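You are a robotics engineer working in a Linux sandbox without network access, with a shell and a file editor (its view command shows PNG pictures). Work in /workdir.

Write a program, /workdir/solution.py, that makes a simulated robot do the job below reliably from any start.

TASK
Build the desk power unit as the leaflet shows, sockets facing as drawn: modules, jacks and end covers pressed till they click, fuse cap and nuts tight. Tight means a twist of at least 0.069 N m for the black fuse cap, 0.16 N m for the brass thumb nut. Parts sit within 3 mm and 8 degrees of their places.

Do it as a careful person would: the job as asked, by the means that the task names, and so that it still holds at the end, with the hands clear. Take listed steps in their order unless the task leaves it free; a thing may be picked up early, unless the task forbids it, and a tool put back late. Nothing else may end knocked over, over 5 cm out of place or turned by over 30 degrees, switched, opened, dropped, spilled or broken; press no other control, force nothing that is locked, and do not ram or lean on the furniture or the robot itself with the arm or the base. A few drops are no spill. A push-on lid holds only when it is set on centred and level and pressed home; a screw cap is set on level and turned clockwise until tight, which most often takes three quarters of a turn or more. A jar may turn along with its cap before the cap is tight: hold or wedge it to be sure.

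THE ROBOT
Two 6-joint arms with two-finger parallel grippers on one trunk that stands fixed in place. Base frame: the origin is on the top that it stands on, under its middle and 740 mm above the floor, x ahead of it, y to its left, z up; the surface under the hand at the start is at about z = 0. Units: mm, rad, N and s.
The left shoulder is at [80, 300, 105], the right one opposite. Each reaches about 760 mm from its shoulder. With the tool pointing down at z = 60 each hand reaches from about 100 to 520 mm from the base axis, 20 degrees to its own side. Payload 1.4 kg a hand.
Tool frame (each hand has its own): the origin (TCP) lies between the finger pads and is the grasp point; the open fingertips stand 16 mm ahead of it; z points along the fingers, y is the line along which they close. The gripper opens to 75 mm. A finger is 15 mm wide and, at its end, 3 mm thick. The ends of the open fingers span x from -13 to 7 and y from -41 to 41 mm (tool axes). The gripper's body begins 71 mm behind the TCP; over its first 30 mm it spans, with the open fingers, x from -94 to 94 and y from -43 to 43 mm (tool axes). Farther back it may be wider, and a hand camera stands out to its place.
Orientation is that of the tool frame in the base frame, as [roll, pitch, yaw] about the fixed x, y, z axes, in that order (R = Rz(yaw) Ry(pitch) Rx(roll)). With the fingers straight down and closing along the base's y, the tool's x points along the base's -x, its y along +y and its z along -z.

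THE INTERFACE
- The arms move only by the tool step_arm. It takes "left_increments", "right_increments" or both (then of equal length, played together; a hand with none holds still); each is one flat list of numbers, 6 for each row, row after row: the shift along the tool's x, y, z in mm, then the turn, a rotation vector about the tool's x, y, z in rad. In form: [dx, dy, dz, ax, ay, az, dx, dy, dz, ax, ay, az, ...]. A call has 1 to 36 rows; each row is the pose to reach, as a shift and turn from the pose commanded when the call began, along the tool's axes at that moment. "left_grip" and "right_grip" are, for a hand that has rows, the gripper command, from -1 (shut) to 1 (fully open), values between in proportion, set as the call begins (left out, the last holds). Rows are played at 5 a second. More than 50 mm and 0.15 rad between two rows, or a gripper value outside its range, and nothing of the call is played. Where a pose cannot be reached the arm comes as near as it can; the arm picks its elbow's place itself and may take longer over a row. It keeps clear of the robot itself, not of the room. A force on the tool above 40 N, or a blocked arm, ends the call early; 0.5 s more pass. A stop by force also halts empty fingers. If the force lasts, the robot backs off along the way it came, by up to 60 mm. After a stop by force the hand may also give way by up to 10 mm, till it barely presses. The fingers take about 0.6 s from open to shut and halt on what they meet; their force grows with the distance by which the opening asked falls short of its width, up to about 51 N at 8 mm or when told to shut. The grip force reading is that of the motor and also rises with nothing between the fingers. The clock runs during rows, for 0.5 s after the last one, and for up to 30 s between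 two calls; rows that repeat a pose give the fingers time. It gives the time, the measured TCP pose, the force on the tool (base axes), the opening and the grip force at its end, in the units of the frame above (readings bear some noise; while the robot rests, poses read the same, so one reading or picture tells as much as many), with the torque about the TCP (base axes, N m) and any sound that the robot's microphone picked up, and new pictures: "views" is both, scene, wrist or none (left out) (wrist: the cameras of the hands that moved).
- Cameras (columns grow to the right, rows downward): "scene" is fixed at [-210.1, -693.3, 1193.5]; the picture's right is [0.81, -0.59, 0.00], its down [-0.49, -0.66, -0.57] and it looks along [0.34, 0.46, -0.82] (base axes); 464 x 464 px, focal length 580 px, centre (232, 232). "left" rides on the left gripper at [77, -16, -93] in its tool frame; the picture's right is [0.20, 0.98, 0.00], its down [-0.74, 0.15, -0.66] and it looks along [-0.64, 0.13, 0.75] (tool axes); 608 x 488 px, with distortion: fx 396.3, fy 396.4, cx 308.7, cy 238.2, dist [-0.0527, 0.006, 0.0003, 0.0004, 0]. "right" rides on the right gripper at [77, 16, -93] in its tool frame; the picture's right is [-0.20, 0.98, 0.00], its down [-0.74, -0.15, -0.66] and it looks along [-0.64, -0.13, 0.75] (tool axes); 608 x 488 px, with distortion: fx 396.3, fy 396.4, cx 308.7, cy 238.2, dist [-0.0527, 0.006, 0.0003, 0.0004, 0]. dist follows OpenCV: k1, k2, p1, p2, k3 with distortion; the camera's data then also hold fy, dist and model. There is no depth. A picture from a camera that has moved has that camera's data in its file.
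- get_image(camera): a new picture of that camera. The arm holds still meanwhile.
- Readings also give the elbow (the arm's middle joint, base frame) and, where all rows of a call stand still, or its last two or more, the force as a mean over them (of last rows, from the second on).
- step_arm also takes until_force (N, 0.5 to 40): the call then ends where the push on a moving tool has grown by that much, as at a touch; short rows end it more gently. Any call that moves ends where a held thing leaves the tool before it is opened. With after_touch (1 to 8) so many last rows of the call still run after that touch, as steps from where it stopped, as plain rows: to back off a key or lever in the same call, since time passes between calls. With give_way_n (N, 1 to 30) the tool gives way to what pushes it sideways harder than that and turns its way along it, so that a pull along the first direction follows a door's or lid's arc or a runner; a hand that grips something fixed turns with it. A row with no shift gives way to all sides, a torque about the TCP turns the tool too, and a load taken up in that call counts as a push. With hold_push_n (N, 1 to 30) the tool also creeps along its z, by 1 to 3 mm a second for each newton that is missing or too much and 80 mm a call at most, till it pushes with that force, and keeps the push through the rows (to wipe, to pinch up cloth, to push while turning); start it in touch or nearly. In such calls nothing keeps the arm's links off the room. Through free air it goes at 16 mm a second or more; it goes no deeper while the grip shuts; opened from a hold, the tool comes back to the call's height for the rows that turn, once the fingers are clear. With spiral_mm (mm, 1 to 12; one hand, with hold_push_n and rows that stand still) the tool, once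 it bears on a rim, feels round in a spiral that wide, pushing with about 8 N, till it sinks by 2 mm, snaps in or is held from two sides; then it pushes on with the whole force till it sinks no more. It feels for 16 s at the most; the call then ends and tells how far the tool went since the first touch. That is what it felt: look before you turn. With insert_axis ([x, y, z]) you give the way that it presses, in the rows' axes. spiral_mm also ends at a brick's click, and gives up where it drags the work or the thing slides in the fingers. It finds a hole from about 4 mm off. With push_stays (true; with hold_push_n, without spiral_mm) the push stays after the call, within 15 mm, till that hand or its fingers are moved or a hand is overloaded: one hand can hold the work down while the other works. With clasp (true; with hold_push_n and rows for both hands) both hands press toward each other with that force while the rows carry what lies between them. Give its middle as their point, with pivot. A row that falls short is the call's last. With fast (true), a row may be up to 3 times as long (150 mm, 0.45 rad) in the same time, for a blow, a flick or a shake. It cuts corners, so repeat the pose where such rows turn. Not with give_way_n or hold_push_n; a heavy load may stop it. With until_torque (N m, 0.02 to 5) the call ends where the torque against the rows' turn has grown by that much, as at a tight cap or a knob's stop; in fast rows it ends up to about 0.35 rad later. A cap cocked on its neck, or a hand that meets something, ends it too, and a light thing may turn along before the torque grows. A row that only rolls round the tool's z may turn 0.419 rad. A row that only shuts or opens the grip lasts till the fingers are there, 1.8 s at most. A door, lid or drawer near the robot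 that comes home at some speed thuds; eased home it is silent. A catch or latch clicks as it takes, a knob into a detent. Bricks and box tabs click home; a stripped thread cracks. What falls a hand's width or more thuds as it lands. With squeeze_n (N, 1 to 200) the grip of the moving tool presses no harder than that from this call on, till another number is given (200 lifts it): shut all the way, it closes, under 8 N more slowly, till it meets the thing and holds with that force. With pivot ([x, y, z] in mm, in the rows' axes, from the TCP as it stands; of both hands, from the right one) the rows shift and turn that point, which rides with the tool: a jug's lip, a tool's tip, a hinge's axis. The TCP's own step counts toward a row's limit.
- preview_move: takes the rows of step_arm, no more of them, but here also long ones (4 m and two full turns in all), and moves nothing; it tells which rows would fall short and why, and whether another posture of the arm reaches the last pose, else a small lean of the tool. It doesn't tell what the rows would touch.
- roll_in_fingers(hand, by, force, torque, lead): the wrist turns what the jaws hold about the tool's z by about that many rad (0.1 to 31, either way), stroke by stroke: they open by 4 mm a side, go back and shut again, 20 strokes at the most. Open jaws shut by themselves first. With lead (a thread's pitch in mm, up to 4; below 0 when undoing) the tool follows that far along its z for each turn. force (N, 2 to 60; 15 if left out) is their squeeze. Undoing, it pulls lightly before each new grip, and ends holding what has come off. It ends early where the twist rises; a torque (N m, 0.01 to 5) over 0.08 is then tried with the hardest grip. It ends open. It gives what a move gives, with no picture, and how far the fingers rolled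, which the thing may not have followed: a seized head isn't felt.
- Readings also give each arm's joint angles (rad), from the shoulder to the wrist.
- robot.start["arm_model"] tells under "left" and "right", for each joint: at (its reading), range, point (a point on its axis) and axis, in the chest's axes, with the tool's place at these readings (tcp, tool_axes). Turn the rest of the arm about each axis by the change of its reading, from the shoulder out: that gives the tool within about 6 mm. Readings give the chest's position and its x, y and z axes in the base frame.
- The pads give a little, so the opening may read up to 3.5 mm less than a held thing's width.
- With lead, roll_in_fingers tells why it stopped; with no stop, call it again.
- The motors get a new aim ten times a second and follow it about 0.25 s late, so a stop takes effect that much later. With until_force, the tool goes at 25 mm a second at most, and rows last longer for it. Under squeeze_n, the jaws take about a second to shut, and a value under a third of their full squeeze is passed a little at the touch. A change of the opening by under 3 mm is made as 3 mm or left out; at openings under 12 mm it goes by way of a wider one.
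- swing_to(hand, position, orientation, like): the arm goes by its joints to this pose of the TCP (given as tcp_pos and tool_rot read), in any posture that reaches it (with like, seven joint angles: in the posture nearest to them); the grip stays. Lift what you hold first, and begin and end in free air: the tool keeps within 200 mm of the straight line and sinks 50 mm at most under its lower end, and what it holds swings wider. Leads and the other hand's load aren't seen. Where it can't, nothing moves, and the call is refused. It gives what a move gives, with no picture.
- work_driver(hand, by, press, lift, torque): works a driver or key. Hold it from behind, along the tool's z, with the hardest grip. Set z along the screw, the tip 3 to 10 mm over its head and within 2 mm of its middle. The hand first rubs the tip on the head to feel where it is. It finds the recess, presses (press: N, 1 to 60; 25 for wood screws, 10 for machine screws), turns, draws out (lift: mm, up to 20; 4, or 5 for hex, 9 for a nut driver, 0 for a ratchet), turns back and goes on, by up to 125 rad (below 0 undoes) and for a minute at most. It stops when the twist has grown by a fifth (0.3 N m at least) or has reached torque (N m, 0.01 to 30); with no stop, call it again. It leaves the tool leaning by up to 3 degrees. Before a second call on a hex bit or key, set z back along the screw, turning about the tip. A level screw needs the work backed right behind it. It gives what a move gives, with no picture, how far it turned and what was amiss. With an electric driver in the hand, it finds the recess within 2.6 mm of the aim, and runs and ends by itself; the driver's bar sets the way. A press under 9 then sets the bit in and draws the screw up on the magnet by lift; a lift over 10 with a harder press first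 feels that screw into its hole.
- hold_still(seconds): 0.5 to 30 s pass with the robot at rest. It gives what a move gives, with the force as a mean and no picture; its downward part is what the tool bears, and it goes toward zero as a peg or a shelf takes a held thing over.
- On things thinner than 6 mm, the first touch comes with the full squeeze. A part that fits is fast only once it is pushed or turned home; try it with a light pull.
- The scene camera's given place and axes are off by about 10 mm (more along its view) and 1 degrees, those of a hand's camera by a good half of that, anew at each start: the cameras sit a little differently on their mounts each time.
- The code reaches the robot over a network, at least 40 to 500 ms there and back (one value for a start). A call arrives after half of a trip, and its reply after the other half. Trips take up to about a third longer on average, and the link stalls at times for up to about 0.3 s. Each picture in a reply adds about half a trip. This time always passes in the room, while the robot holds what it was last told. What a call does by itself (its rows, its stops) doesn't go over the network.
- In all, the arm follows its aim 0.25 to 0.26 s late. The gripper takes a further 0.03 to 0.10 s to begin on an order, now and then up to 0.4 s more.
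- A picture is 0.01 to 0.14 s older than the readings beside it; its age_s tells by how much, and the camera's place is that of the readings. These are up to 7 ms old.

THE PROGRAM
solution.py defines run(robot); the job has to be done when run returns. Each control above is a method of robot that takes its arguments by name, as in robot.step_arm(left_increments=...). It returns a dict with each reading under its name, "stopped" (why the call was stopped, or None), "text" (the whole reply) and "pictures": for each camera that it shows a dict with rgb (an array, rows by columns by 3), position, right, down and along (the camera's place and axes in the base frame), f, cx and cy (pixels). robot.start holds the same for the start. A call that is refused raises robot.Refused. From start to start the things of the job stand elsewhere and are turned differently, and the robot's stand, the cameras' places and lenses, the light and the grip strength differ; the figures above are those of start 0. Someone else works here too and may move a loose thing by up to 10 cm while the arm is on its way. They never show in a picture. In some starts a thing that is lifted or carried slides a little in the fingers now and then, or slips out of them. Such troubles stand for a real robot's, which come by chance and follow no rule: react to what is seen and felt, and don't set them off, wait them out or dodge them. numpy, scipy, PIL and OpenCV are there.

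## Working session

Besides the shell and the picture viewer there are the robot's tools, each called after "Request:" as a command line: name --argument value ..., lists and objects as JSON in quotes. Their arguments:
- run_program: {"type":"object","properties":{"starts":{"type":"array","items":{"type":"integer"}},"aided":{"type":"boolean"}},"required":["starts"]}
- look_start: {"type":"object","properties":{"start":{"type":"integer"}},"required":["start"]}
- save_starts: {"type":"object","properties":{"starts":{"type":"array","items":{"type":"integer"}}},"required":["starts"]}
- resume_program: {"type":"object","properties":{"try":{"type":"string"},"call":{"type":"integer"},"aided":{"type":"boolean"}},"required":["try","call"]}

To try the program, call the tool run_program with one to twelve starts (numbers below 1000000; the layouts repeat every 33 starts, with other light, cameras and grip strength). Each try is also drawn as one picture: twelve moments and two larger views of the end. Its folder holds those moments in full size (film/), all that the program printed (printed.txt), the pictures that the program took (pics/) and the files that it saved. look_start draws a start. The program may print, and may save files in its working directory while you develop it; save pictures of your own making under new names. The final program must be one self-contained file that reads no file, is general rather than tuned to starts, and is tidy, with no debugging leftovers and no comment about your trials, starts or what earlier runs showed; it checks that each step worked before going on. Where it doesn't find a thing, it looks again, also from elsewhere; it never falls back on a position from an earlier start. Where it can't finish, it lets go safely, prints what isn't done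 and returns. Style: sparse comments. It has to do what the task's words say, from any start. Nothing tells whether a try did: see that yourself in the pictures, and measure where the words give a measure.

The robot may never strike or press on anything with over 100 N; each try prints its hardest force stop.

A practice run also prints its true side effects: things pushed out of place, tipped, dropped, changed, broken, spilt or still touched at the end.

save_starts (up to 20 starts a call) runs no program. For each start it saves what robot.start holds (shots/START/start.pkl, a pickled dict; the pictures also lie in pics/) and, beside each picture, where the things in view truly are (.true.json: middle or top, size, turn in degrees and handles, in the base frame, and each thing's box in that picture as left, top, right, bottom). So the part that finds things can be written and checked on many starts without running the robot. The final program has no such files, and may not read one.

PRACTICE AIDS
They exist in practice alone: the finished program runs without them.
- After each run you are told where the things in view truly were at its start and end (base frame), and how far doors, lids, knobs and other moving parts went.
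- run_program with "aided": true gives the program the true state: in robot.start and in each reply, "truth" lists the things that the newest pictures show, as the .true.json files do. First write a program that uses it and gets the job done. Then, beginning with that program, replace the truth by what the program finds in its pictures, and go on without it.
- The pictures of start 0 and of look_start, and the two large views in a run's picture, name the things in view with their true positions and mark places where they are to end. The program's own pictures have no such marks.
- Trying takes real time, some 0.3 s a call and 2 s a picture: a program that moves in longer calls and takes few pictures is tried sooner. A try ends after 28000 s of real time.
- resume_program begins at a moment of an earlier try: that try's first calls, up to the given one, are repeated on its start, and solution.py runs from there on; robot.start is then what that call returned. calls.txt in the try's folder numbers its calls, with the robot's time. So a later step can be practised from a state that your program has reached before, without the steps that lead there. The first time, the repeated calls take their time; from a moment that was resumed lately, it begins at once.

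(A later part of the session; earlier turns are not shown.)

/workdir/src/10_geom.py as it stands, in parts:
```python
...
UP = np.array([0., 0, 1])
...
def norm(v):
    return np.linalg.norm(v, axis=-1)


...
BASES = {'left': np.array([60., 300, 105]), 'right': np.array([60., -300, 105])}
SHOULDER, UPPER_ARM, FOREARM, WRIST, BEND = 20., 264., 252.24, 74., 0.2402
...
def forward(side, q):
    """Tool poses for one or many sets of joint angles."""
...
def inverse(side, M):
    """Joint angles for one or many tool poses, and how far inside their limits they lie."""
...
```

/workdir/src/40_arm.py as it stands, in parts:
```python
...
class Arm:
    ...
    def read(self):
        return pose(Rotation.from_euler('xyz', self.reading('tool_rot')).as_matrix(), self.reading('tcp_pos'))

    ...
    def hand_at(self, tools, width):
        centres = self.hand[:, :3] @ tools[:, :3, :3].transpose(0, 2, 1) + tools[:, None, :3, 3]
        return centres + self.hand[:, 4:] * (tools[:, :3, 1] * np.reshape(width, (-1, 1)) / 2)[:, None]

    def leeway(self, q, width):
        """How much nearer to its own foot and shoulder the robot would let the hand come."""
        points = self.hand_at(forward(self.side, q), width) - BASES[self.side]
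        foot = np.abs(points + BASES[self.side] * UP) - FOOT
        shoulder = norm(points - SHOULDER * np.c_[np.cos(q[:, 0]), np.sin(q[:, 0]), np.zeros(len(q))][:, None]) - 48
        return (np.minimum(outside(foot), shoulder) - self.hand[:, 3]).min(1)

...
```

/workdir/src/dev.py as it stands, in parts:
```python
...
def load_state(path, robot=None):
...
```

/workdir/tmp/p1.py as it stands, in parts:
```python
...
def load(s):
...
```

```bash
cd /workdir/tmp; grep -n "LINKS" ../src/*.py | head -5; grep -n -A6 "^LINKS" ../src/25_parts.py | cut -c1-170; cat > q3.py <<'E'
exec(open('/workdir/tmp/lib.py').read())
rows=pickle.load(open('body.pkl','rb'))
b=load_state('/workdir/runs/049_start9/ck_472.pkl'); A={a.side:a for a in b.rig.arms}
res=[]
for h in A:
    R=[r for r in rows if r[2]==h]; arm=A[h]
    P=np.array([r[3] for r in R]); q=inverse(h,P)[0]; g=np.array([r[4] for r in R])
    lee=arm.leeway(q,g)
    pts=arm.hand_at(forward(h,q),g)-BASES[h]
    out=np.c_[np.cos(q[:,0]),np.sin(q[:,0]),0*g]; up=out*np.sin(q[:,1])[:,None]+UP*np.cos(q[:,1])[:,None]
    rel=pts-SHOULDER*out[:,None]; t=np.clip((rel*up[:,None]).sum(-1),0,264)
    d=norm(rel-t[...,None]*up[:,None])-arm.hand[:,3]
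    i=d.argmin(1)
    for k,r in enumerate(R): res.append((r[0],r[1],h,r[5],lee[k],d[k,i[k]],t[k,i[k]],arm.hand[i[k],:4],q[k]))
print('stops')
for r in res:
    if r[3]: print(r[0],r[1],r[2][0],'lee %.1f cap %.1f t %.0f'%r[4:7],r[7].round(),r[8].round(2))
ok=[r for r in res if not r[3] and r[6]>20]; ok.sort(key=lambda r:r[5])
print('free')
for r in ok[:25]: print(r[0],r[1],r[2][0],'lee %.1f cap %.1f t %.0f'%r[4:7],r[7].round(),r[8].round(2))
E
python3 q3.py | cut -c1-140
```

```text
../src/25_parts.py:88:LINKS = [Shape([turned('finger', [(38, -105), (44, 45)])]), Shape([box('finger', 37, 48, -36, UPPER_ARM + 40)]),
../src/40_arm.py:196:        things += [pair for arm in self.rig.arms for pair in zip(LINKS, links(arm.side, arm.joints))]
../src/dev.py:15:    for i, s in enumerate([PALM, HAND] + LINKS): d[f'sx{i}'] = s
88:LINKS = [Shape([turned('finger', [(38, -105), (44, 45)])]), Shape([box('finger', 37, 48, -36, UPPER_ARM + 40)]),
89-         Shape([box('finger', 60, 45, -40, FOREARM + 35, x=-20)]), Shape([box('finger', 70, 45, -WRIST - 35, 35)])]
90-STAND = Kind('stand', [turned('finger', [(47, 0), (47, 90)]), box('finger', 30, 30, 90, 200),
91-                       box('finger', 120, 55, 150, 700, x=-120)]
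92-             + [box('finger', *size, x, y) for x, y, _ in BASES.values() for size in ((37, 101, 0, 4), (30, 34, 4, 135))])
93-
94-
stops
048_start26 594 l lee 252.4 cap 276.0 t 261 [ -44.   -0. -165.   43.] [-1.59  0.39  1.7   0.31  0.2   0.25]
049_start4 32 l lee 4.5 cap 32.5 t 56 [ 88. -20. -81.   8.] [ 0.09  0.08  2.28  1.27  0.02 -0.1 ]
049_start9 494 l lee 7.6 cap 24.3 t 75 [ 88. -20. -81.   8.] [-0.72 -0.49  2.29  1.37  0.01 -0.23]
049_start9 496 l lee 7.0 cap 29.6 t 78 [ 88. -20. -81.   8.] [-0.52 -0.53  2.31  1.39  0.02 -0.33]
049_start9 498 l lee 8.0 cap 28.7 t 79 [ 88. -20. -81.   8.] [-0.58 -0.53  2.3   1.39  0.02 -0.33]
049_start9 500 l lee 9.2 cap 29.1 t 77 [ 88. -20. -81.   8.] [-0.57 -0.54  2.31  1.38  0.02 -0.33]
049_start9 501 l lee 9.1 cap 29.3 t 77 [ 88. -20. -81.   8.] [-0.57 -0.54  2.31  1.38  0.02 -0.33]
049_start9 503 l lee 14.7 cap 25.5 t 82 [ 88. -20. -81.   8.] [-0.49 -0.51  2.26  1.4   0.02 -0.16]
049_start9 505 l lee 14.1 cap 24.8 t 81 [ 88. -20. -81.   8.] [-0.52 -0.5   2.26  1.4   0.02 -0.15]
049_start9 507 l lee 15.5 cap 24.2 t 88 [ 88. -20. -81.   8.] [-0.53 -0.5   2.25  1.43  0.02 -0.15]
049_start9 509 l lee 13.9 cap 24.4 t 82 [ 88. -20. -81.   8.] [-0.5  -0.5   2.26  1.4   0.02 -0.18]
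049_start9 511 l lee 12.8 cap 23.8 t 81 [ 88. -20. -81.   8.] [-0.52 -0.5   2.27  1.4   0.03 -0.19]
049_start9 513 l lee 12.7 cap 24.1 t 81 [ 88. -20. -81.   8.] [-0.51 -0.52  2.27  1.39  0.03 -0.19]
049_start9 515 l lee 13.5 cap 23.8 t 82 [ 88. -20. -81.   8.] [-0.52 -0.5   2.27  1.4   0.02 -0.18]
049_start9 517 l lee 13.4 cap 23.8 t 82 [ 88. -20. -81.   8.] [-0.53 -0.5   2.27  1.4   0.02 -0.19]
018_start11 613 r lee 9.6 cap 27.9 t 99 [ 88.  20. -81.   8.] [ 0.08 -0.17  2.23  1.48 -0.01  0.03]
018_start11 614 r lee 9.4 cap 27.9 t 99 [ 88.  20. -81.   8.] [ 0.08 -0.17  2.23  1.48 -0.01  0.03]
018_start11 618 r lee 2.7 cap 39.0 t 43 [ 88.  20. -81.   8.] [-0.13  0.14  2.37  1.21  0.06 -0.09]
018_start11 619 r lee 2.5 cap 38.8 t 43 [ 88.  20. -81.   8.] [-0.13  0.14  2.37  1.21  0.06 -0.09]
018_start11 620 r lee 2.5 cap 38.8 t 43 [ 88.  20. -81.   8.] [-0.13  0.14  2.37  1.21  0.06 -0.09]
018_start11 621 r lee 2.5 cap 38.8 t 43 [ 88.  20. -81.   8.] [-0.13  0.14  2.37  1.21  0.06 -0.09]
018_start11 624 r lee 3.7 cap 27.9 t 104 [ 88.  20. -81.   8.] [ 0.12 -0.19  2.23  1.51 -0.02  0.01]
018_start11 625 r lee 3.7 cap 27.8 t 104 [ 88.  20. -81.   8.] [ 0.11 -0.19  2.23  1.51 -0.02  0.01]
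018_start11 626 r lee 4.4 cap 27.4 t 104 [ 88.  20. -81.   8.] [ 0.15 -0.19  2.22  1.51 -0.03  0.02]
018_start11 627 r lee 4.5 cap 27.4 t 104 [ 88.  20. -81.   8.] [ 0.15 -0.19  2.22  1.51 -0.03  0.02]
018_start11 629 r lee 3.0 cap 36.2 t 50 [ 88.  20. -81.   8.] [-0.09  0.12  2.35  1.25  0.04 -0.06]
018_start11 632 r lee 5.0 cap 25.7 t 104 [ 88.  20. -81.   8.] [ 0.21 -0.16  2.22  1.5  -0.06  0.07]
018_start11 633 r lee 4.9 cap 25.7 t 104 [ 88.  20. -81.   8.] [ 0.21 -0.16  2.22  1.5  -0.06  0.06]
018_start11 634 r lee 4.1 cap 25.1 t 104 [ 88.  20. -81.   8.] [ 0.27 -0.17  2.22  1.51 -0.07  0.07]
018_start11 635 r lee 4.2 cap 25.1 t 104 [ 88.  20. -81.   8.] [ 0.27 -0.17  2.22  1.51 -0.07  0.07]
018_start11 637 r lee 2.1 cap 34.8 t 51 [ 88.  20. -81.   8.] [-0.1   0.12  2.35  1.25  0.04 -0.06]
018_start11 640 r lee 4.6 cap 26.1 t 104 [ 88.  20. -81.   8.] [ 0.2  -0.18  2.22  1.51 -0.05  0.06]
018_start11 641 r lee 4.6 cap 26.1 t 104 [ 88.  20. -81.   8.] [ 0.2  -0.18  2.22  1.51 -0.05  0.06]
040_start315 475 r lee 0.7 cap 46.3 t 57 [  73.   16. -107.   18.] [ 0.06 -0.06  2.5   1.18 -0.26  0.48]
040_start315 483 r lee -2.6 cap 45.2 t 59 [  73.   16. -107.   18.] [ 0.06 -0.08  2.51  1.2  -0.27  0.47]
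040_start315 485 r lee -3.6 cap 44.4 t 0 [  7.  27. -62.   2.] [ 0.06 -0.09  2.51  1.2  -0.27  0.47]
040_start315 487 r lee -3.5 cap 44.5 t 0 [  7.  27. -62.   2.] [ 0.06 -0.09  2.51  1.2  -0.27  0.47]
040_start315 489 r lee -3.5 cap 44.5 t 0 [  7.  27. -49.   2.] [ 0.06 -0.09  2.51  1.2  -0.27  0.47]
040_start315 491 r lee -3.5 cap 44.5 t 0 [  7.  27. -49.   2.] [ 0.06 -0.09  2.51  1.21 -0.26  0.47]
040_start315 493 r lee -3.4 cap 44.6 t 0 [  7.  27. -49.   2.] [ 0.06 -0.09  2.51  1.21 -0.26  0.47]
040_start315 495 r lee -3.4 cap 44.6 t 0 [  7.  27. -49.   2.] [ 0.06 -0.09  2.51  1.21 -0.26  0.47]
040_start315 497 r lee -3.3 cap 44.7 t 0 [  7.  27. -49.   2.] [ 0.06 -0.09  2.5   1.21 -0.26  0.47]
040_start315 499 r lee -3.3 cap 44.7 t 0 [  7.  27. -49.   2.] [ 0.06 -0.09  2.5   1.21 -0.26  0.47]
040_start315 501 r lee -3.3 cap 44.7 t 0 [  7.  27. -49.   2.] [ 0.06 -0.09  2.5   1.21 -0.26  0.47]
040_start315 503 r lee -3.3 cap 44.7 t 0 [  7.  27. -49.   2.] [ 0.06 -0.09  2.5   1.21 -0.26  0.47]
040_start315 505 r lee -3.3 cap 44.7 t 0 [  7.  27. -49.   2.] [ 0.06 -0.09  2.5   1.21 -0.26  0.47]
040_start315 507 r lee -3.3 cap 44.7 t 0 [  7.  27. -49.   2.] [ 0.06 -0.09  2.51  1.21 -0.26  0.47]
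040_start315 509 r lee -3.3 cap 44.7 t 0 [  7.  27. -49.   2.] [ 0.06 -0.09  2.51  1.21 -0.26  0.47]
041_start315 475 r lee 2.1 cap 46.3 t 57 [  73.   16. -107.   18.] [ 0.06 -0.05  2.5   1.18 -0.26  0.47]
041_start315 484 r lee -2.4 cap 44.7 t 58 [  73.   16. -107.   18.] [ 0.06 -0.08  2.51  1.19 -0.26  0.47]
042_start348 405 r lee -1.3 cap 45.8 t 60 [  73.   16. -107.   18.] [ 0.06 -0.08  2.5   1.2  -0.26  0.47]
042_start348 411 r lee -1.7 cap 44.8 t 55 [  73.   16. -107.   18.] [ 0.05 -0.07  2.52  1.17 -0.27  0.48]
048_start27 42 r lee 301.6 cap 231.6 t 264 [ -44.    0. -165.   43.] [ 1.68  0.77  1.24  1.17 -0.77  1.38]
048_start27 48 r lee 302.0 cap 230.8 t 264 [ -44.    0. -165.   43.] [ 1.68  0.77  1.23  1.18 -0.77  1.38]
048_start27 54 r lee 302.2 cap 232.0 t 264 [ -44.    0. -165.   43.] [ 1.68  0.76  1.24  1.16 -0.78  1.38]
049_start22 619 r lee 171.9 cap 249.4 t 122 [ -44.    0. -165.   43.] [ 1.41  0.14  2.2   0.05 -0.3  -0.31]
049_start27 41 r lee 300.7 cap 232.4 t 264 [ -44.    0. -165.   43.] [ 1.69  0.76  1.25  1.16 -0.78  1.38]
049_start27 47 r lee 300.5 cap 232.8 t 264 [ -44.    0. -165.   43.] [ 1.69  0.76  1.26  1.15 -0.79  1.39]
049_start27 53 r lee 301.8 cap 232.1 t 264 [ -44.    0. -165.   43.] [ 1.69  0.77  1.25  1.16 -0.79  1.39]
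049_start27 993 r lee 143.1 cap 224.8 t 77 [ -44.    0. -165.   43.] [ 1.44 -0.02  2.37 -0.05 -0.27 -0.32]
049_start27 1002 r lee 141.1 cap 224.1 t 76 [ -44.    0. -165.   43.] [ 1.44 -0.02  2.38 -0.05 -0.27 -0.31]
free
049_start9 518 l lee 14.1 cap 27.8 t 82 [ 88. -20. -81.   8.] [-0.55 -0.51  2.27  1.4   0.02 -0.27]
018_start11 615 r lee 10.2 cap 27.8 t 99 [ 88.  20. -81.   8.] [ 0.09 -0.16  2.23  1.48 -0.01  0.03]
049_start9 516 l lee 14.6 cap 29.0 t 82 [ 88. -20. -81.   8.] [-0.54 -0.5   2.27  1.4   0.03 -0.27]
018_start11 616 r lee 9.3 cap 29.6 t 104 [ 88.  20. -81.   8.] [ 0.09 -0.16  2.21  1.51 -0.01  0.03]
049_start9 514 l lee 14.9 cap 30.1 t 81 [ 88. -20. -81.   8.] [-0.54 -0.5   2.27  1.4   0.03 -0.28]
049_start5 41 l lee 5.2 cap 31.8 t 60 [ 88. -20. -81.   8.] [-0.51  0.12  2.28  1.29  0.03 -0.03]
049_start9 512 l lee 15.4 cap 31.8 t 81 [ 88. -20. -81.   8.] [-0.54 -0.5   2.27  1.39  0.02 -0.3 ]
049_start5 42 l lee 5.3 cap 31.9 t 60 [ 88. -20. -81.   8.] [-0.51  0.12  2.28  1.29  0.03 -0.03]
049_start9 510 l lee 15.6 cap 32.3 t 81 [ 88. -20. -81.   8.] [-0.54 -0.5   2.27  1.39  0.02 -0.3 ]
049_start5 40 l lee 6.3 cap 32.7 t 60 [ 88. -20. -81.   8.] [-0.51  0.12  2.28  1.29  0.03 -0.03]
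049_start5 39 l lee 6.7 cap 33.0 t 60 [ 88. -20. -81.   8.] [-0.52  0.12  2.28  1.29  0.02 -0.03]
049_start9 508 l lee 16.6 cap 34.2 t 81 [ 88. -20. -81.   8.] [-0.53 -0.49  2.26  1.39  0.02 -0.32]
018_start11 638 r lee 2.2 cap 35.0 t 51 [ 88.  20. -81.   8.] [-0.1   0.12  2.35  1.25  0.04 -0.06]
018_start11 636 r lee 15.9 cap 35.6 t 75 [ 88.  20. -81.   8.] [-0.1   0.06  2.29  1.37  0.04 -0.05]
049_start9 506 l lee 16.9 cap 35.7 t 81 [ 88. -20. -81.   8.] [-0.53 -0.5   2.26  1.39  0.02 -0.33]
018_start11 630 r lee 2.8 cap 36.1 t 50 [ 88.  20. -81.   8.] [-0.09  0.12  2.35  1.25  0.04 -0.06]
049_start9 504 l lee 17.4 cap 36.8 t 80 [ 88. -20. -81.   8.] [-0.53 -0.5   2.26  1.39  0.02 -0.34]
018_start11 628 r lee 16.2 cap 36.9 t 74 [ 88.  20. -81.   8.] [-0.11  0.05  2.3   1.36  0.05 -0.06]
018_start11 639 r lee 4.7 cap 38.4 t 104 [ 88.  20. -81.   8.] [-0.11 -0.18  2.22  1.51  0.05 -0.04]
018_start11 631 r lee 5.4 cap 38.5 t 104 [ 88.  20. -81.   8.] [-0.11 -0.15  2.22  1.5   0.05 -0.04]
018_start11 622 r lee 2.6 cap 39.2 t 42 [ 88.  20. -81.   8.] [-0.13  0.13  2.37  1.21  0.06 -0.09]
049_start9 502 l lee 18.9 cap 39.3 t 80 [ 88. -20. -81.   8.] [-0.53 -0.5   2.25  1.39  0.02 -0.36]
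049_start4 40 l lee 3.2 cap 40.2 t 42 [ 88. -20. -81.   8.] [-0.09  0.07  2.31  1.19  0.07 -0.27]
049_start4 41 l lee 3.8 cap 40.7 t 42 [ 88. -20. -81.   8.] [-0.08  0.07  2.3   1.19  0.07 -0.27]
042_start332 68 l lee 4.0 cap 40.8 t 39 [  73.  -16. -107.   18.] [ 0.06 -0.51  2.52  1.14 -0.03  0.27]
```

```bash
cd /workdir; sed -n '/^#### STEP 11 /,$p' runs/049_start5/trace.txt | awk '$1>=425 && $1<=446 || /^ *\[4[234]/' | cut -c1-200; cat tmp/pic.py
```

```text
  425 travel l [145. -57.  69.] miss [ 0.5 -0.1 -2. ]
  425 look l slack [-1.2 -1.3 -0.6 -0.2  0.4 -0. ] unit 0.00 [283.6  -2.  -90.6]
  425 inspect orange jack True [ 0.   -0.    0.    0.    0.   -0.06] orange jack 1.38
  426 glide [144.7 -57.4  29.9] miss [-0.4 -0.7  0.6] [-0.  -0.4 -0.1] F [-1.2, -0.5, 1.3]
  427 wait (5, 0) {'squeeze_n': 30} moved [-0.6  0.3 -0.6] gap 15.9 26.5 F [-1.3, 0.6, -0.1]
  428 glide [143.  -57.8  73.8] miss [-1.1 -0.7 -0.5] [-0.1 -0.1  0.1] F [-0.7, 1.1, -1.1]
  428 load gap -0.8 sup 0.85 moved [-0.01  0.55 -0.14  0.17  0.38 -0.06]
  429 travel l [ 280. -120.   91.] miss [-1.6  0.5 -0.1]
  429 load gap -0.8 sup 0.84 moved [ 1.05 -0.25 -1.58 -0.01 -0.16  0.01]
  429 look l slack [-0.5 -0.4 -0.   0.   0.   0.3] unit 0.96 [283.6  -1.8 -90.5]
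  429 sight [-1.6 -2.3 37.2] tilt [0.  0.2]
  430 glide [ 279.7 -123.3   77.7] miss [-2.5 -0.9  0.7] [-0.4 -0.  -0.1] F [-1.3, 2.5, -0.8]
  430 load gap -0.8 sup 0.90 moved [-0.08  0.   -0.03 -0.1  -0.19  0.03]
  430 look l slack [-0.   0.8 -0.3  0.   0.1  0.1] unit 0.95 [283.5  -1.9 -90.5]
  430 sight [ 0.6 -1.1 23.9] tilt [-0.5 -0.1]
  431 glide [ 280.9 -123.9   76.2] miss [-1.1 -1.5  0.8] [-0.4 -0.3  0. ] F [-1.4, 3.4, 0.1]
  432 glide [ 281.6 -122.    76. ] miss [-0.4  0.4  0.5] [-0.  -0.1  0.2] F [-1.1, 2.8, -1.6]
  433 glide [ 281.  -122.7   75.3] miss [-1.  -0.3 -0.1] [ 0.1 -0.   0.1] F [-1.5, 1.9, -1.5]
  434 glide [ 282.  -122.9   75.2] miss [-0.  -0.5 -0.2] [ 0.  -0.1  0.3] F [0.4, -1.1, 0.7]
  435 glide [ 283.1 -122.3   69.8] miss [1.1 0.1 0.4] [ 0.2 -0.1  0.2] F [-2.4, 2.1, -1.0]
  436 glide [ 282.6 -122.6   65.4] miss [ 0.6 -0.2 -0.5] [ 0.3 -0.1  0.1] F [-0.1, -0.5, 0.2]
  437 wait () {'views': 'wrist'} moved [0. 0. 0.] gap 15.9 26.1 F [0.1, 0.1, 0.6]
  437 load gap -0.8 sup 0.83 moved [-1.34 -0.2  11.08 -0.18 33.68  0.14]
  437 look l slack [-0.3 -0.   0.  -0.   0.2  0.2] unit 0.93 [283.4  -2.  -90.5]
  437 sight [-2.9 -0.3  4.2] tilt [32.1 -0.2]
  438 glide [ 282.4 -108.1   69.9] miss [ 0.  -2.   3.5] [-0.3 -0.3 -0.4] F [1.3, -3.8, 5.0]
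  440 glide [ 282.7 -109.1   94. ] miss [ 0.9 -0.4 -1.8] [0.1 0.1 0. ] F [0.3, -0.2, -2.6]
  440 HEIGHT orange jack 1.4 sup 0.92 slack [-2.9  1.2  7.5 -0.4  2.   1. ] unit 0.83 [283.4  -2.  -90.5]
  441 travel l [261. 300. 120.] miss [ 0.9 -0.3  0.4]
  442 travel r [ 279. -126.   90.] miss [-3.  -2.2  1.8]
  442 HEIGHT orange jack 9.6 sup 0.68 slack [-0.6  1.   2.2  0.5  0.4  0.3] unit 0.64 [282.5  -0.3 -90.6]
  443 glide [ 281.7 -122.5   82.8] miss [ 0.5  0.1 -0.7] [-0.2 -0.   0.3] F [-0.6, -1.4, 0.0]
   [444] heard: snap
  444 wait (12,) {'hold_push_n': 30, 'insert_axis': [-0.003556112616279683, 0.0007288371125250281, 0.9999934114080571]} moved [ -2.8  -4.2 -16.7] gap 10.4 0.9 F [0.6, 4.3, 32.3]
  445 glide [ 281.6 -122.1  100.8] miss [0.3 0.6 3.4] [-0.1 -0.4  0.5] F [-1.2, -1.9, -1.5]
  445 HEIGHT orange jack 7.4 sup 0.91 slack [ 0.9 -0.2  0.6 -0.1  0.1  0.3] unit 0.63 [282.2  -1.5 -90.7]
  446 glide [ 282.3 -123.7   82.3] miss [1.5 0.1 1. ] [0.2 0.1 0.5] F [0.3, -0.4, 0.1]
# tmp/pic.py run cols scale crop n n n ... (wrist pictures of calls, upright)
import sys,pickle,cv2,numpy as np
run,c,k,crop,*ns=sys.argv[1:];ns=[int(n) for n in ns];c=int(c);k=float(k);x0,y0,x1,y1=eval(crop) if crop!='-' else (0,0,608,488);P={}
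with open(f'/workdir/runs/{run}/log.pkl','rb') as f:
    try:
        while True:
            e=pickle.load(f)
            if e[0] in ns and e[3]['pictures']: P[e[0]]=cv2.imdecode(list(e[3]['pictures'].values())[-1]['rgb'],1)
    except EOFError: pass
ims=[]
for n in ns:
    if n not in P: print('no picture',n); continue
    im=(255*np.clip(P[n][::-1,::-1,::-1]/230,0,1)**.6).astype(np.uint8)[y0:y1,x0:x1];im=cv2.resize(im,None,fx=k,fy=k,interpolation=cv2.INTER_CUBIC if k>1 else cv2.INTER_AREA);cv2.putText(im,str(n),(4,18),0,.6,(0,255,255),1);ims.append(im)
while len(ims)%c: ims.append(ims[0]*0)
cv2.imwrite('/workdir/tmp/m.png',np.vstack([np.hstack(ims[i:i+c]) for i in range(0,len(ims),c)]))
```

```bash
cd /workdir; python3 tmp/pic.py 049_start5 3 0.75 - 430 437 440 442 445 448; sed -n 1,31p src/x15.py
```

```text
_travel0, _dropped = Mover.travel, set()
def _clumsy(self, arm, tool, *a, **k):
    key = len(self.world.built) - 1
    if arm.held and key in _plan and key not in _dropped and sys._getframe(1).f_code.co_name == 'guide':
        _dropped.add(key)
        way = self.way(arm, inverse(arm.side, arm.aim(tool))[0])
        rows = paced([arm.command, *forward(arm.side, way[1:])])
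        spots = np.array([arm.truly(r) @ arm.hold @ np.r_[arm.held.shape.centre, 1] for r in rows])[:, :3] * (1, 1, 0) + 4 * UP
        ok = np.flatnonzero(self.world.distance(spots, self.world.built[:1], 40) < (30 if arm.held.kind is FRAME else 3))
        i = int(np.clip(_rng.choice(ok) - 1, 1, len(rows) - 1))
        self.play(arm, rows[:i])
        checkpoint(self, 'before drop')
        print('leant: forced drop at', (arm.tool @ arm.hold)[:3, 3].round(), i, len(rows))
        self.play(arm, [rows[i]] * 4, min(self.width + 15, 75)); self.wait(arm, 5, 0)
        raise Failed('the held thing left the tool')
    return _travel0(self, arm, tool, *a, **k)
Mover.travel = _clumsy


def run(robot):
    global _rng, _plan
    _rng = np.random.default_rng(int(robot.start['pictures']['scene']['rgb'].sum()))
    _plan = set(_rng.choice(9, 4, replace=False)) | {int(_rng.integers(9, 13)), 15, int(_rng.integers(16, 18)), int(_rng.integers(18, 20))}
    _plan |= {14} if _rng.random() < .4 else set()
    with Log():
        b = Builder(Tap(robot))
        print('plan', sorted(map(int, _plan)))
        print('views', len(b.survey())); summary(b); checkpoint(b, 'survey')
        go(b)
```

View /workdir/tmp/m.png

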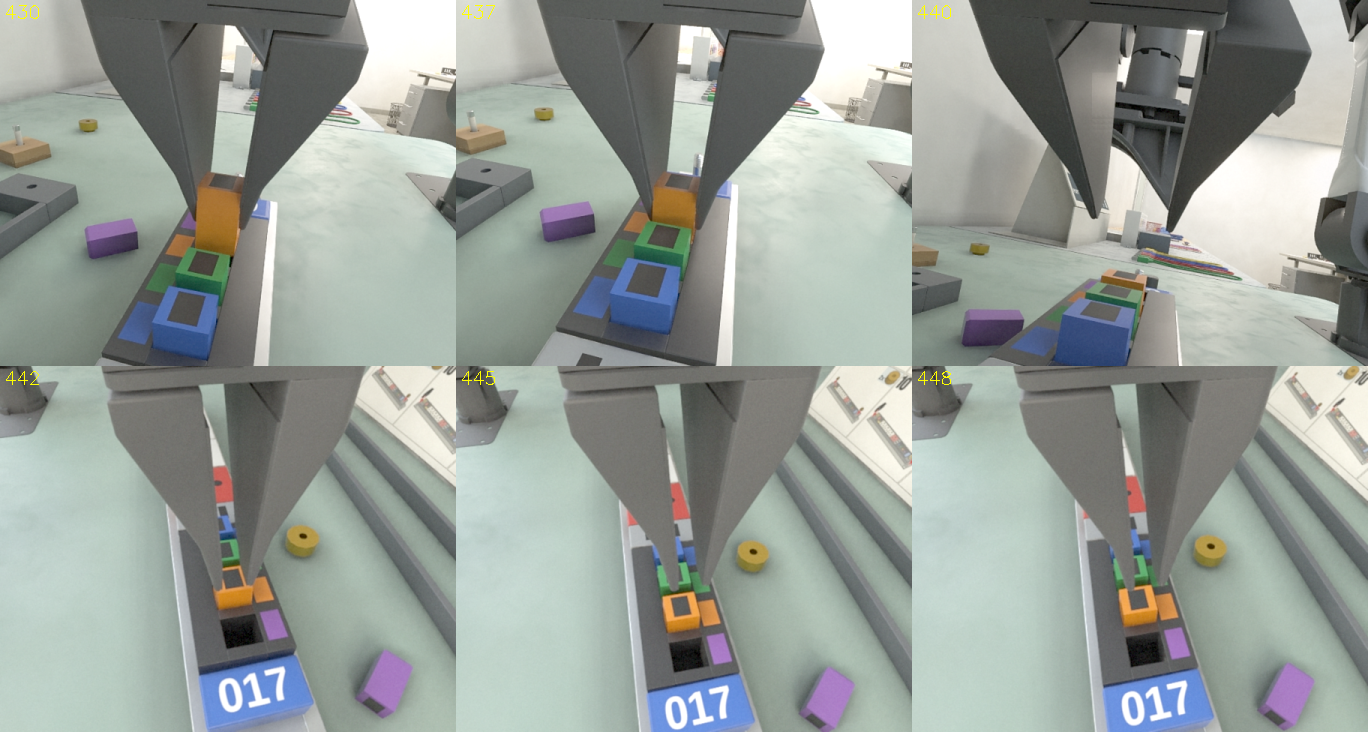

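```bash
cd /workdir; python3 - <<'E'
import cv2,numpy as np,os
ims=[cv2.imread(f'runs/049_start5/v{n}.jpg') for n in (437,440,442,445)]
cv2.imwrite('tmp/m.png',np.vstack([np.hstack(ims[:2]),np.hstack(ims[2:])]))
E
sed -n '/def move_unit/,$p' src/60_world.py; grep -n "HEIGHT" runs/049_start5/trace.txt | cut -c1-130 | head -32 | tail -16
```

```text
    def move_unit(self, at):
        carry = from_twist(to_twist(at @ inv(self.built[0].home)))
        for body in self.built:
            body.place(carry @ body.home)

    def locate(self, view):
        """Corrects a view, and with it the hand's pose, by the known things in it."""
        shown, nodes, tries = in_sight(view, self.bodies, 330), self.bodies + [view], []
        for node in nodes:
            node.place(node.pose)
        view.arm.slack = view.arm.slack / 2
        for reaches in (12, 6, 3), (4, 3):
            view.arm.anchor(view, LOOK_SLACK)
            drift = Unknown(6)
            for body in self.bodies:
                body.place(body.home)
                if body in shown and body.kind is not HOUSING:
                    body.loosen(ON_TOP if body in self.loose else (0.3, 0.3, 0.15, 0, 0, 0.3 / body.shape.radius))
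                if body in self.built:
                    body.free(adjoint(inv(body.home) @ self.built[0].home) * UNIT_SLACK, drift)
            traces = fit([(view, body) for body in shown], self.bodies, reaches)
            tries.append((support(traces), support([t for t in traces if t.body in self.built]),
                          LOOK_SLACK * view.terms[0][0].value, [node.pose for node in nodes]))
            if tries[-1][0] > 0.8:
                break
        _, self.unit_fit, slack, poses = max(tries, key=lambda found: found[0])
        view.arm.slack = view.arm.slack + slack
        if self.built:
            self.move_unit(poses[0])
        for node, at in zip(nodes, poses):
            if node not in self.built:
                node.place(at)

    def revise(self, views):
        """Forgets what the last of these views shows to be gone or shows much better, and takes in what is new."""
        view, sharper, gone = views[-1], [], []
        whole = [blob for blob in blobs(view, view.labels) if blob.alone > 0.5] if views[1:] else []
        for body in in_sight(view, [b for b in self.loose if b.kind is not FUSE], 450):
            gain, area = agreement(view, body, self.bodies)
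            needed = 0.7 * min(body.merit, 1 / 350) if self.short_of(body.kind) < 0 else 1.4 * body.merit
            if area > 150 and gain < 0.25 * area and view.label_at(view.project(body.centre)) != HIDDEN:
                self.loose.remove(body)
                gone.append(body)
            elif body.kind is not FRAME and any(
                    blob.merit > needed and np.mean(view.cast(blob.pixels, [body])[3] == 0) > 0.15 for blob in whole):
                self.loose.remove(body)
                sharper.append(body)
        self.loose += discover([view], views, self.bodies, self.on_top)
        self.loose += [b for b in sharper if not any(overlap(b, other) or overlap(other, b) for other in self.loose)]
        for body in gone:
            if body.merit > 1 / 350 and self.short_of(body.kind) > 0:
                self.doubt(body.centre)
        for body in self.lying(COVER):
            orient(view, body, self.bodies)


430:  249 HEIGHT charger module -0.6 sup 0.89 slack [-0.  -0.5 -0.6  0.   0.3 -0.1] unit 0.95 [282.3  -1.5 -90.2]
462:  266 HEIGHT data module 12.5 sup 0.95 slack [-0.1  0.4  0.5 -0.1  0.3 -0. ] unit 0.95 [282.5  -1.2 -90.1]
467:  269 HEIGHT data module 0.9 sup 0.97 slack [ 0.8  0.3 -0.  -0.1  0.3  0. ] unit 0.95 [282.4  -0.9 -90.1]
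519:  294 HEIGHT number module 8.8 sup 0.94 slack [-1.3  0.3  0.2 -0.1  0.2  0.1] unit 0.95 [283.2  -0.7 -90.3]
524:  297 HEIGHT number module -0.3 sup 0.97 slack [-1.2  0.5  0.3 -0.1  0.2  0.1] unit 0.95 [283.4  -0.8 -90.3]
588:  334 HEIGHT blue jack 0.8 sup 0.92 slack [-0.1  0.6  1.   0.   0.1 -0.2] unit 0.95 [283.   -1.6 -90.1]
593:  337 HEIGHT blue jack -0.0 sup 0.95 slack [-0.1  0.4  0.7  0.1  0.2 -0. ] unit 0.95 [283.   -1.6 -90.1]
639:  362 HEIGHT green jack 1.7 sup 0.95 slack [-0.1  0.9  1.   0.1  0.2 -0. ] unit 0.96 [282.9  -1.3 -90.3]
644:  365 HEIGHT green jack 0.4 sup 0.98 slack [ 0.2  0.2  0.7 -0.   0.   0.1] unit 0.94 [282.9  -1.4 -90.2]
770:  440 HEIGHT orange jack 1.4 sup 0.92 slack [-2.9  1.2  7.5 -0.4  2.   1. ] unit 0.83 [283.4  -2.  -90.5]
773:  442 HEIGHT orange jack 9.6 sup 0.68 slack [-0.6  1.   2.2  0.5  0.4  0.3] unit 0.64 [282.5  -0.3 -90.6]
778:  445 HEIGHT orange jack 7.4 sup 0.91 slack [ 0.9 -0.2  0.6 -0.1  0.1  0.3] unit 0.63 [282.2  -1.5 -90.7]
783:  448 HEIGHT orange jack 7.1 sup 0.89 slack [ 0.3  0.6  1.2  0.  -0.   0.2] unit 0.61 [282.2  -1.6 -90.7]
788:  451 HEIGHT orange jack 7.0 sup 0.9 slack [-0.   0.7  0.7 -0.1 -0.   0.1] unit 0.61 [282.2  -1.6 -90.6]
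793:  454 HEIGHT orange jack 7.3 sup 0.89 slack [-0.3  0.8  0.6  0.1  0.1  0.1] unit 0.61 [282.3  -1.8 -90.6]
798:  457 HEIGHT orange jack 7.2 sup 0.91 slack [ 0.7 -0.2  0.7 -0.1  0.1  0.3] unit 0.60 [282.2  -1.8 -90.6]
```

View /workdir/tmp/m.png

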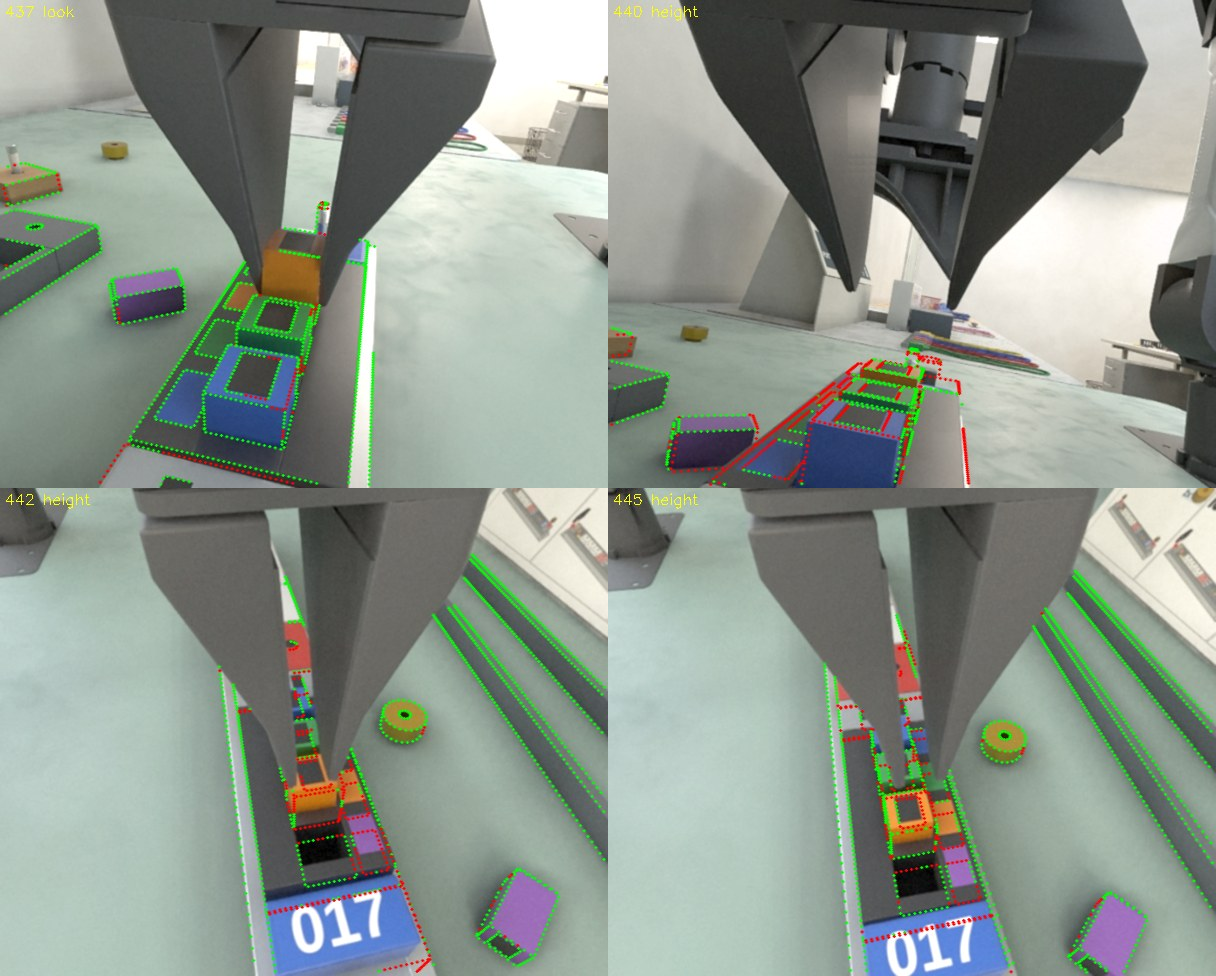

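```bash
cd /workdir/tmp; cat rp.py; ls ../runs/049_start5/ck_*; sed -n 120,188p ../src/dev.py | cut -c1-220; sed -n '/^def support/,/^def /p;/^def fit(/,/^def /p' ../src/30_vision.py; grep -n "SLACK =" ../src/*.py
```

```text
# rp.py run last : replays a dev run, saving the state at each probe and each refused way
import os,sys
os.environ['OMP_NUM_THREADS']=os.environ['OPENBLAS_NUM_THREADS']='1'
run_,last=sys.argv[1],int(sys.argv[2]);D=f'/workdir/tmp/rp_{run_}';os.makedirs(D,exist_ok=True);os.chdir(D)
exec(compile(open(f'/workdir/runs/{run_}/solution.py').read(),'sol','exec'))
R=Replay('/workdir/runs/'+run_,last=last)
_B=Builder.__init__
def _init(s,r):
    global B; B=s; _B(s,r)
Builder.__init__=_init
_p=World.probe
def _pp(s,kind,views,dice):
    B.shots,B.last=views,kind; save_state(B,f'probe_{R.n}.pkl'); B.shots=[]; return _p(s,kind,views,dice)
World.probe=_pp
_w=Mover.way
def _ww(s,arm,goal):
    try: return _w(s,arm,goal)
    except Failed:
        s.last=arm,goal; save_state(s,f'way_{R.n}.pkl'); raise
Mover.way=_ww
checkpoint=lambda *a:0
snap=lambda *a:0
run(R)
../runs/049_start5/ck_117.pkl
../runs/049_start5/ck_123.pkl
../runs/049_start5/ck_147.pkl
../runs/049_start5/ck_169.pkl
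../runs/049_start5/ck_191.pkl
../runs/049_start5/ck_216.pkl
../runs/049_start5/ck_249.pkl
../runs/049_start5/ck_26.pkl
../runs/049_start5/ck_269.pkl
../runs/049_start5/ck_297.pkl
../runs/049_start5/ck_33.pkl
../runs/049_start5/ck_337.pkl
../runs/049_start5/ck_365.pkl
../runs/049_start5/ck_397.pkl
../runs/049_start5/ck_68.pkl
../runs/049_start5/ck_73.pkl
../runs/049_start5/ck_97.pkl
def _load(self, arm, view):
    h = arm.hold; yield
    c = shift(*arm.held.shape.centre); d = tw(arm.hold @ inv(h)); d[:3] = (arm.hold @ c - h @ c)[:3, 3]
    print(f'  {_n(arm)} load gap {arm.gap - self.width:.1f} sup {arm.held.score:.2f} moved', d)
    if sys._getframe(2).f_code.co_name != 'look': snap(view, self.world.bodies + [arm.held], 'load')
def _glide(self, arm, *tools, **k):
    yield
    r = self.rig.reply
    print(f'  {_n(arm)} glide', arm.tool[:3, 3].round(1), 'miss', (arm.tool - tools[-1])[:3, 3].round(1), tw(arm.tool @ inv(tools[-1]))[3:].round(1), 'F', r[arm.side + '_wrist_force'])
def _wait(self, arm, *a, **k):
    t = arm.tool; yield
    r = self.rig.reply
    print(f'  {_n(arm)} wait', a, k, 'moved', (arm.tool - t)[:3, 3].round(1), 'gap', arm.gap, r[arm.side + '_gripper_force'], 'F', r[arm.side + '_wrist_force'])
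def _inspect(self, body, view):
    p = body.pose; r = yield
    print(f'  {_n(view.arm)} inspect {body.kind.name}', r, tw(inv(p) @ body.pose), self.world.loose[-1].kind.name, round(self.world.loose[-1].score, 2))
def _solve(self, choose):
    self.cost, _, self.chain = yield
def _probe(self, views):
    n, t = len(self.world.loose), time.time(); yield
    if time.time() - t > .2: print(f'  {_n(views[-1].arm)} PROBE {time.time() - t:.0f}s', *[f'FOUND {b.kind.name} {b.centre.round()} {b.pose[2, :3]} {b.score:.2f}' for b in self.world.loose[n:]])
def _drag(self, body):
    print(' DRAG', body.kind.name, body.centre.round()); yield
def _first(self, *a):
    r = yield; t = self.body.pose @ r[1]
    print(f' take {self.body.kind.name} at', self.body.centre.round(), f'up {self.body.pose[2, 2]:.1f} {r[0].side} tilt {np.arcsin(t[2, 0]) / DEG:.0f} w {r[2]:.0f} cost {self.cost:.1f} via', [self.places[p][:2, 3].round(
def _put(self, arm, tipped, place):
    print(' put', place[:3, 3].round(), f'up {place[2, 2]:.1f} tipped {apart(tipped, place, 573) / 10:.0f} tilt {np.arcsin((tipped @ inv(arm.hold))[2, 0]) / DEG:.0f}'); yield
def _height(self, arm, step):
    body = self.world.built[-1]; r = yield
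    print(f'  {_n(arm)} HEIGHT {body.kind.name}', np.round(r, 1), 'sup', round(body.score, 2), 'slack', (arm.slack * [1, 1, 1, 57, 57, 57]).round(1), f'unit {self.world.unit_fit:.2f}', tw(self.world.built[0].pose)[[0, 1,
    v = self.picture(arm); snap(v, self.world.bodies, 'height')
def _sight(self, arm, step):
    r = yield; d = inv(self.seat(step)) @ arm.tool @ arm.hold
    print(f'  {_n(arm)} sight', d[:3, 3].round(1), 'tilt', (d[:2, 2] / DEG).round(1))
def _twist(self, arm, tools, torque):
    q = arm.joints[5]; r = yield
    print(f'  {_n(arm)} twist arc {4 * len(tools)} tq {torque:.2f} turned {(arm.joints[5] - q) / DEG:.0f}', r, 'M', arm.reading('moment'), 'F', arm.reading('wrist_force'), 'lag', tw(inv(arm.command) @ arm.read).round(1))
def _revise(self, views):
    old = list(self.loose); yield
    ch = [f'{s}{b.kind.name}{b.centre.round()}' for s, A, B in (('-', old, self.loose), ('+', self.loose, old)) for b in A if b not in B]
    if ch: print(f'  {_n(views[-1].arm)} REVISE', *ch)
def _travel(self, arm, tool, *a, **k):
    yield
    print(f'  {_n(arm)} travel {arm.side[0]}', arm.tool[:3, 3].round(), 'miss', (arm.tool - tool)[:3, 3].round(1))
def summary(b):
    w = b.world
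    print('short', [(k.name, w.short_of(k)) for k in LOOSE + [FRAME, HOUSING] if w.short_of(k)])
def go(b, last=20):
    """the job from where the state stands"""
    try:
        for i in range(max(len(b.world.built) - 1, 0), last):
            print(f'#### STEP {i} {STEPS[i].kind.name}')
            b.install(STEPS[i]); checkpoint(b, f'step {i}')
            if os.path.exists('/workdir/tmp/stop'): break
    except Failed as e:
        print('GIVING UP', e)
    finally:
        b.withdraw()
        print('END built', len(b.world.built) - 1, f't={b.rig.reply["time_s"]}')
if not os.environ.get('QUIET'):
    for _c, _nn, _f in ((Handler, 'look', _look), (Handler, 'see_load', _load), (Handler, 'glide', _glide), (Mover, 'wait', _wait), (Handler, 'inspect', _inspect),
                    (Route, 'first_grasp', _first), (Route, 'solve', _solve), (Handler, 'drag', _drag), (Handler, 'probe', _probe), (Builder, 'sight', _sight), (Builder, 'twist', _twist), (World, 'revise', _revise), (Mov
    del _c
class Log:
    def __enter__(s): s.out = sys.stdout; sys.stdout = open('trace.txt', 'w', buffering=1)
    def __exit__(s, *e):
        if e[0]: traceback.print_exc(file=sys.stdout); print(repr(e[1]), file=s.out)
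        sys.stdout = s.out; return True
def fit(pairs, scene, reaches=(8, 3)):
    """Fits pairs of a view and a body, seeking edges ever nearer. Returns the last traces."""
    traces = []
    for reach in reaches:
        traces = [t for t in (Trace(view, body, scene) for view, body in pairs) if len(t.edge) > 5]
        for t in traces:
            t.search(reach)
        if traces:
            refine(traces, np.geomspace(reach / 2, max(reach / 7, 0.7), 6))
    return traces


../src/40_arm.py:7:SLACK = np.array([0.7, 0.7, 0.7, 0.004, 0.004, 0.004])
../src/60_world.py:4:LOOK_SLACK, UNIT_SLACK = np.array([2, 2, 2, 0.01, 0.01, 0.01]), np.array([1., 1, 0, 0, 0, 0.005])
```

```bash
cd /workdir; sed -n '/^class Trace/,/^def support/p' src/30_vision.py; grep -hE "load gap" runs/04[0-9]_start*/trace.txt | awk '{gsub(/\[|\]/," "); if (($12>12||$12<-12)) print}' | wc -l
```

```text
class Trace:
    """Points on the edges of a body that a view should show, and the edges found across them."""

    def __init__(self, view, body, scene, spacing=5., most=500):
        self.view, self.body = view, body
        shape, eye = body.shape, view.eye
        front = shape.normals @ apply(inv(body.pose), eye) > shape.offsets
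        one, other = front[shape.face_a], front[shape.face_b]
        edge = np.flatnonzero(np.where(shape.smooth, one != other, one | other))
        a, b = apply(body.pose, shape.a[edge]), apply(body.pose, shape.b[edge])
        closest = a + (b - a) * np.clip(((eye - a) * (b - a)).sum(1) / norm(b - a) ** 2, 0, 1)[:, None]
        count = np.ceil(norm(b - a) / norm(closest - eye) * view.focal[0] / spacing - 0.3).astype(int)
        self.edge = np.repeat(edge, count)
        self.share = (np.arange(count.sum()) - np.repeat(np.cumsum(count) - count, count) + 0.5) / np.repeat(count, count)
        along = shape.b[self.edge] - shape.a[self.edge]
        self.points = shape.a[self.edge] + along * self.share[:, None]
        self.pixels = view.project(apply(body.pose, self.points))
        step = view.project(apply(body.pose, self.points + along / np.repeat(count, count)[:, None])) - self.pixels
        self.across = unit(step)[:, ::-1] * (1, -1)
        self.weight = np.minimum(norm(step) / 5, 1) / np.sqrt(1 + np.repeat(count, count) / 12)
        self.contrast = np.zeros((len(self.edge), 3))
        shown = np.flatnonzero(view.shows(self.pixels) & (self.weight > 0.08))
        self.keep(shown[::len(shown) // (2 * most) + 1])
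        if len(self.edge):
            self.drop_hidden([body] + [b for b in scene if b is not body])

    def keep(self, chosen):
        for name in ('edge', 'share', 'points', 'pixels', 'across', 'weight', 'contrast'):
            setattr(self, name, getattr(self, name)[chosen])

    def drop_hidden(self, scene):
        n = len(self.edge)
        sides = np.vstack([self.pixels + k * self.across for k in (0.5, -0.5, 0, 2.5, -2.5)])
        distance, normal, paint, owner = (v.reshape(5, n, *v.shape[1:]) for v in self.view.cast(sides, scene))
        depth = norm(apply(self.body.pose, self.points) - self.view.eye)
        own = (owner[:2] == 0).any(0) & (distance[2] > depth - 0.3)
        crease = 1 - (normal[0] * normal[1]).sum(1)
        step = np.abs(distance[0] - distance[1]) > 1.5 + depth / 150
        colours = PALETTE[paint[:2]]
        self.contrast = (colours[0] - colours[1]) @ OPPONENT.T / colours.mean((0, 2))[:, None]
        self.contrast[:, 0] -= np.clip(self.contrast[:, 0], -0.45, 0.45)
        self.contrast[norm(self.contrast) < 0.3] = 0
        plain = paint[0] == paint[1]
        self.weight = self.weight * np.where(plain, np.where((crease > 0.5) | step, 0.6, 0.25), 1)
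        self.keep(own & (~plain | (crease > 0.1) | step) & (owner < len(scene)).all(0))

    def response(self, pixels, reach):
        """Strength of the edge at each whole step across, up to `reach` pixels to both sides."""
        steps = np.arange(-reach - 1, reach + 2)[:, None, None] * self.across[:, None, None, :]
        taps = np.array([-1.6, 0, 1.6])[:, None] * (self.across[:, ::-1] * (1, -1))[:, None, None, :]
        profile = self.view.sample(pixels[:, None, None, :] + steps + taps).mean(2) @ OPPONENT.T
        slope = profile[:, 2:] - profile[:, :-2]
        signed = np.maximum((slope * unit(self.contrast)[:, None]).sum(2), 0)
        strength = np.where(self.contrast.any(1)[:, None], signed, norm(slope))
        return strength, ndimage.uniform_filter1d(profile[:, 1:-1, 0], 5, axis=1) + 40

    def search(self, reach):
        strength, level = self.response(self.pixels, reach + 1)
        before, here, after = strength[:, :-2], strength[:, 1:-1], strength[:, 2:]
        peaks = np.where((here >= before) & (here > after), here / level[:, 1:-1], 0)
        best = np.argsort(-peaks, 1)[:, :4]
        offset = np.arange(-reach, reach + 1) + (after - before) / np.maximum(4 * here - 2 * before - 2 * after, 1e-6)
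        peaks = np.take_along_axis(peaks, best, 1)
        self.belief = peaks ** 2 / (peaks ** 2 + 0.05 ** 2) * (0.6 + 0.4 * np.minimum(peaks / 0.25, 1))
        self.found = (self.pixels * self.across).sum(1)[:, None] + np.take_along_axis(offset, best, 1)

    def match(self, blur):
        """Each point's distance from its edge, and the trust in it."""
        pixels = self.view.project(apply(self.body.pose, self.points))
        miss = (pixels * self.across).sum(1)[:, None] - self.found
        odds = self.belief * np.exp(-0.5 * np.minimum((miss / blur) ** 2, 50))
        total = odds.sum(1) + 1e-12
        return (odds * miss).sum(1) / total, total / (total + 0.15)

    def equations(self, blur):
        """Normal equations for a small move of the body in the camera's frame."""
        miss, trust = self.match(blur)
        local = apply(inv(self.view.pose) @ self.body.pose, self.points)
        flat = self.across * self.view.focal / local[:, 2:]
        push = np.c_[flat, -(flat * local[:, :2]).sum(1) / local[:, 2]]
        J = np.c_[push, np.cross(local, push)]
        weighted = J.T * (trust * self.weight / blur ** 2)
        return weighted @ J, weighted @ miss

    def support(self):
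        """The share of the edges that were found where they belong."""
        return float(self.match(0.9)[1] @ self.weight / (0.87 * self.weight.sum()))


def refine(traces, blurs):
    """Moves the views and bodies of the traces till the edges agree."""
    nodes = list(dict.fromkeys(n for t in traces for n in (t.view, t.body)))
    unknowns = list(dict.fromkeys(u for n in nodes for u, _ in n.terms))
    if not unknowns:
        return
    ends = np.cumsum([len(u.value) for u in unknowns])
    slots = {u: np.arange(end - len(u.value), end) for u, end in zip(unknowns, ends)}
    for blur in blurs:
        H, g = np.eye(ends[-1]), np.concatenate([u.value for u in unknowns])
        for t in traces:
            if t.view.terms or t.body.terms:
                h, b = t.equations(blur)
                carry = adjoint(inv(t.view.pose) @ t.body.pose)
                J = np.hstack([-play for _, play in t.view.terms] + [carry @ play for _, play in t.body.terms])
                slot = np.concatenate([slots[u] for u, _ in t.view.terms + t.body.terms])
                np.add.at(H, np.ix_(slot, slot), J.T @ h @ J)
                np.add.at(g, slot, J.T @ b)
        step = -np.linalg.solve(H, g)
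        for u in unknowns:
            u.value = u.value + step[slots[u]]
        for n in nodes:
            n.update()


def fit(pairs, scene, reaches=(8, 3)):
    """Fits pairs of a view and a body, seeking edges ever nearer. Returns the last traces."""
    traces = []
    for reach in reaches:
        traces = [t for t in (Trace(view, body, scene) for view, body in pairs) if len(t.edge) > 5]
        for t in traces:
            t.search(reach)
        if traces:
            refine(traces, np.geomspace(reach / 2, max(reach / 7, 0.7), 6))
    return traces


12
```

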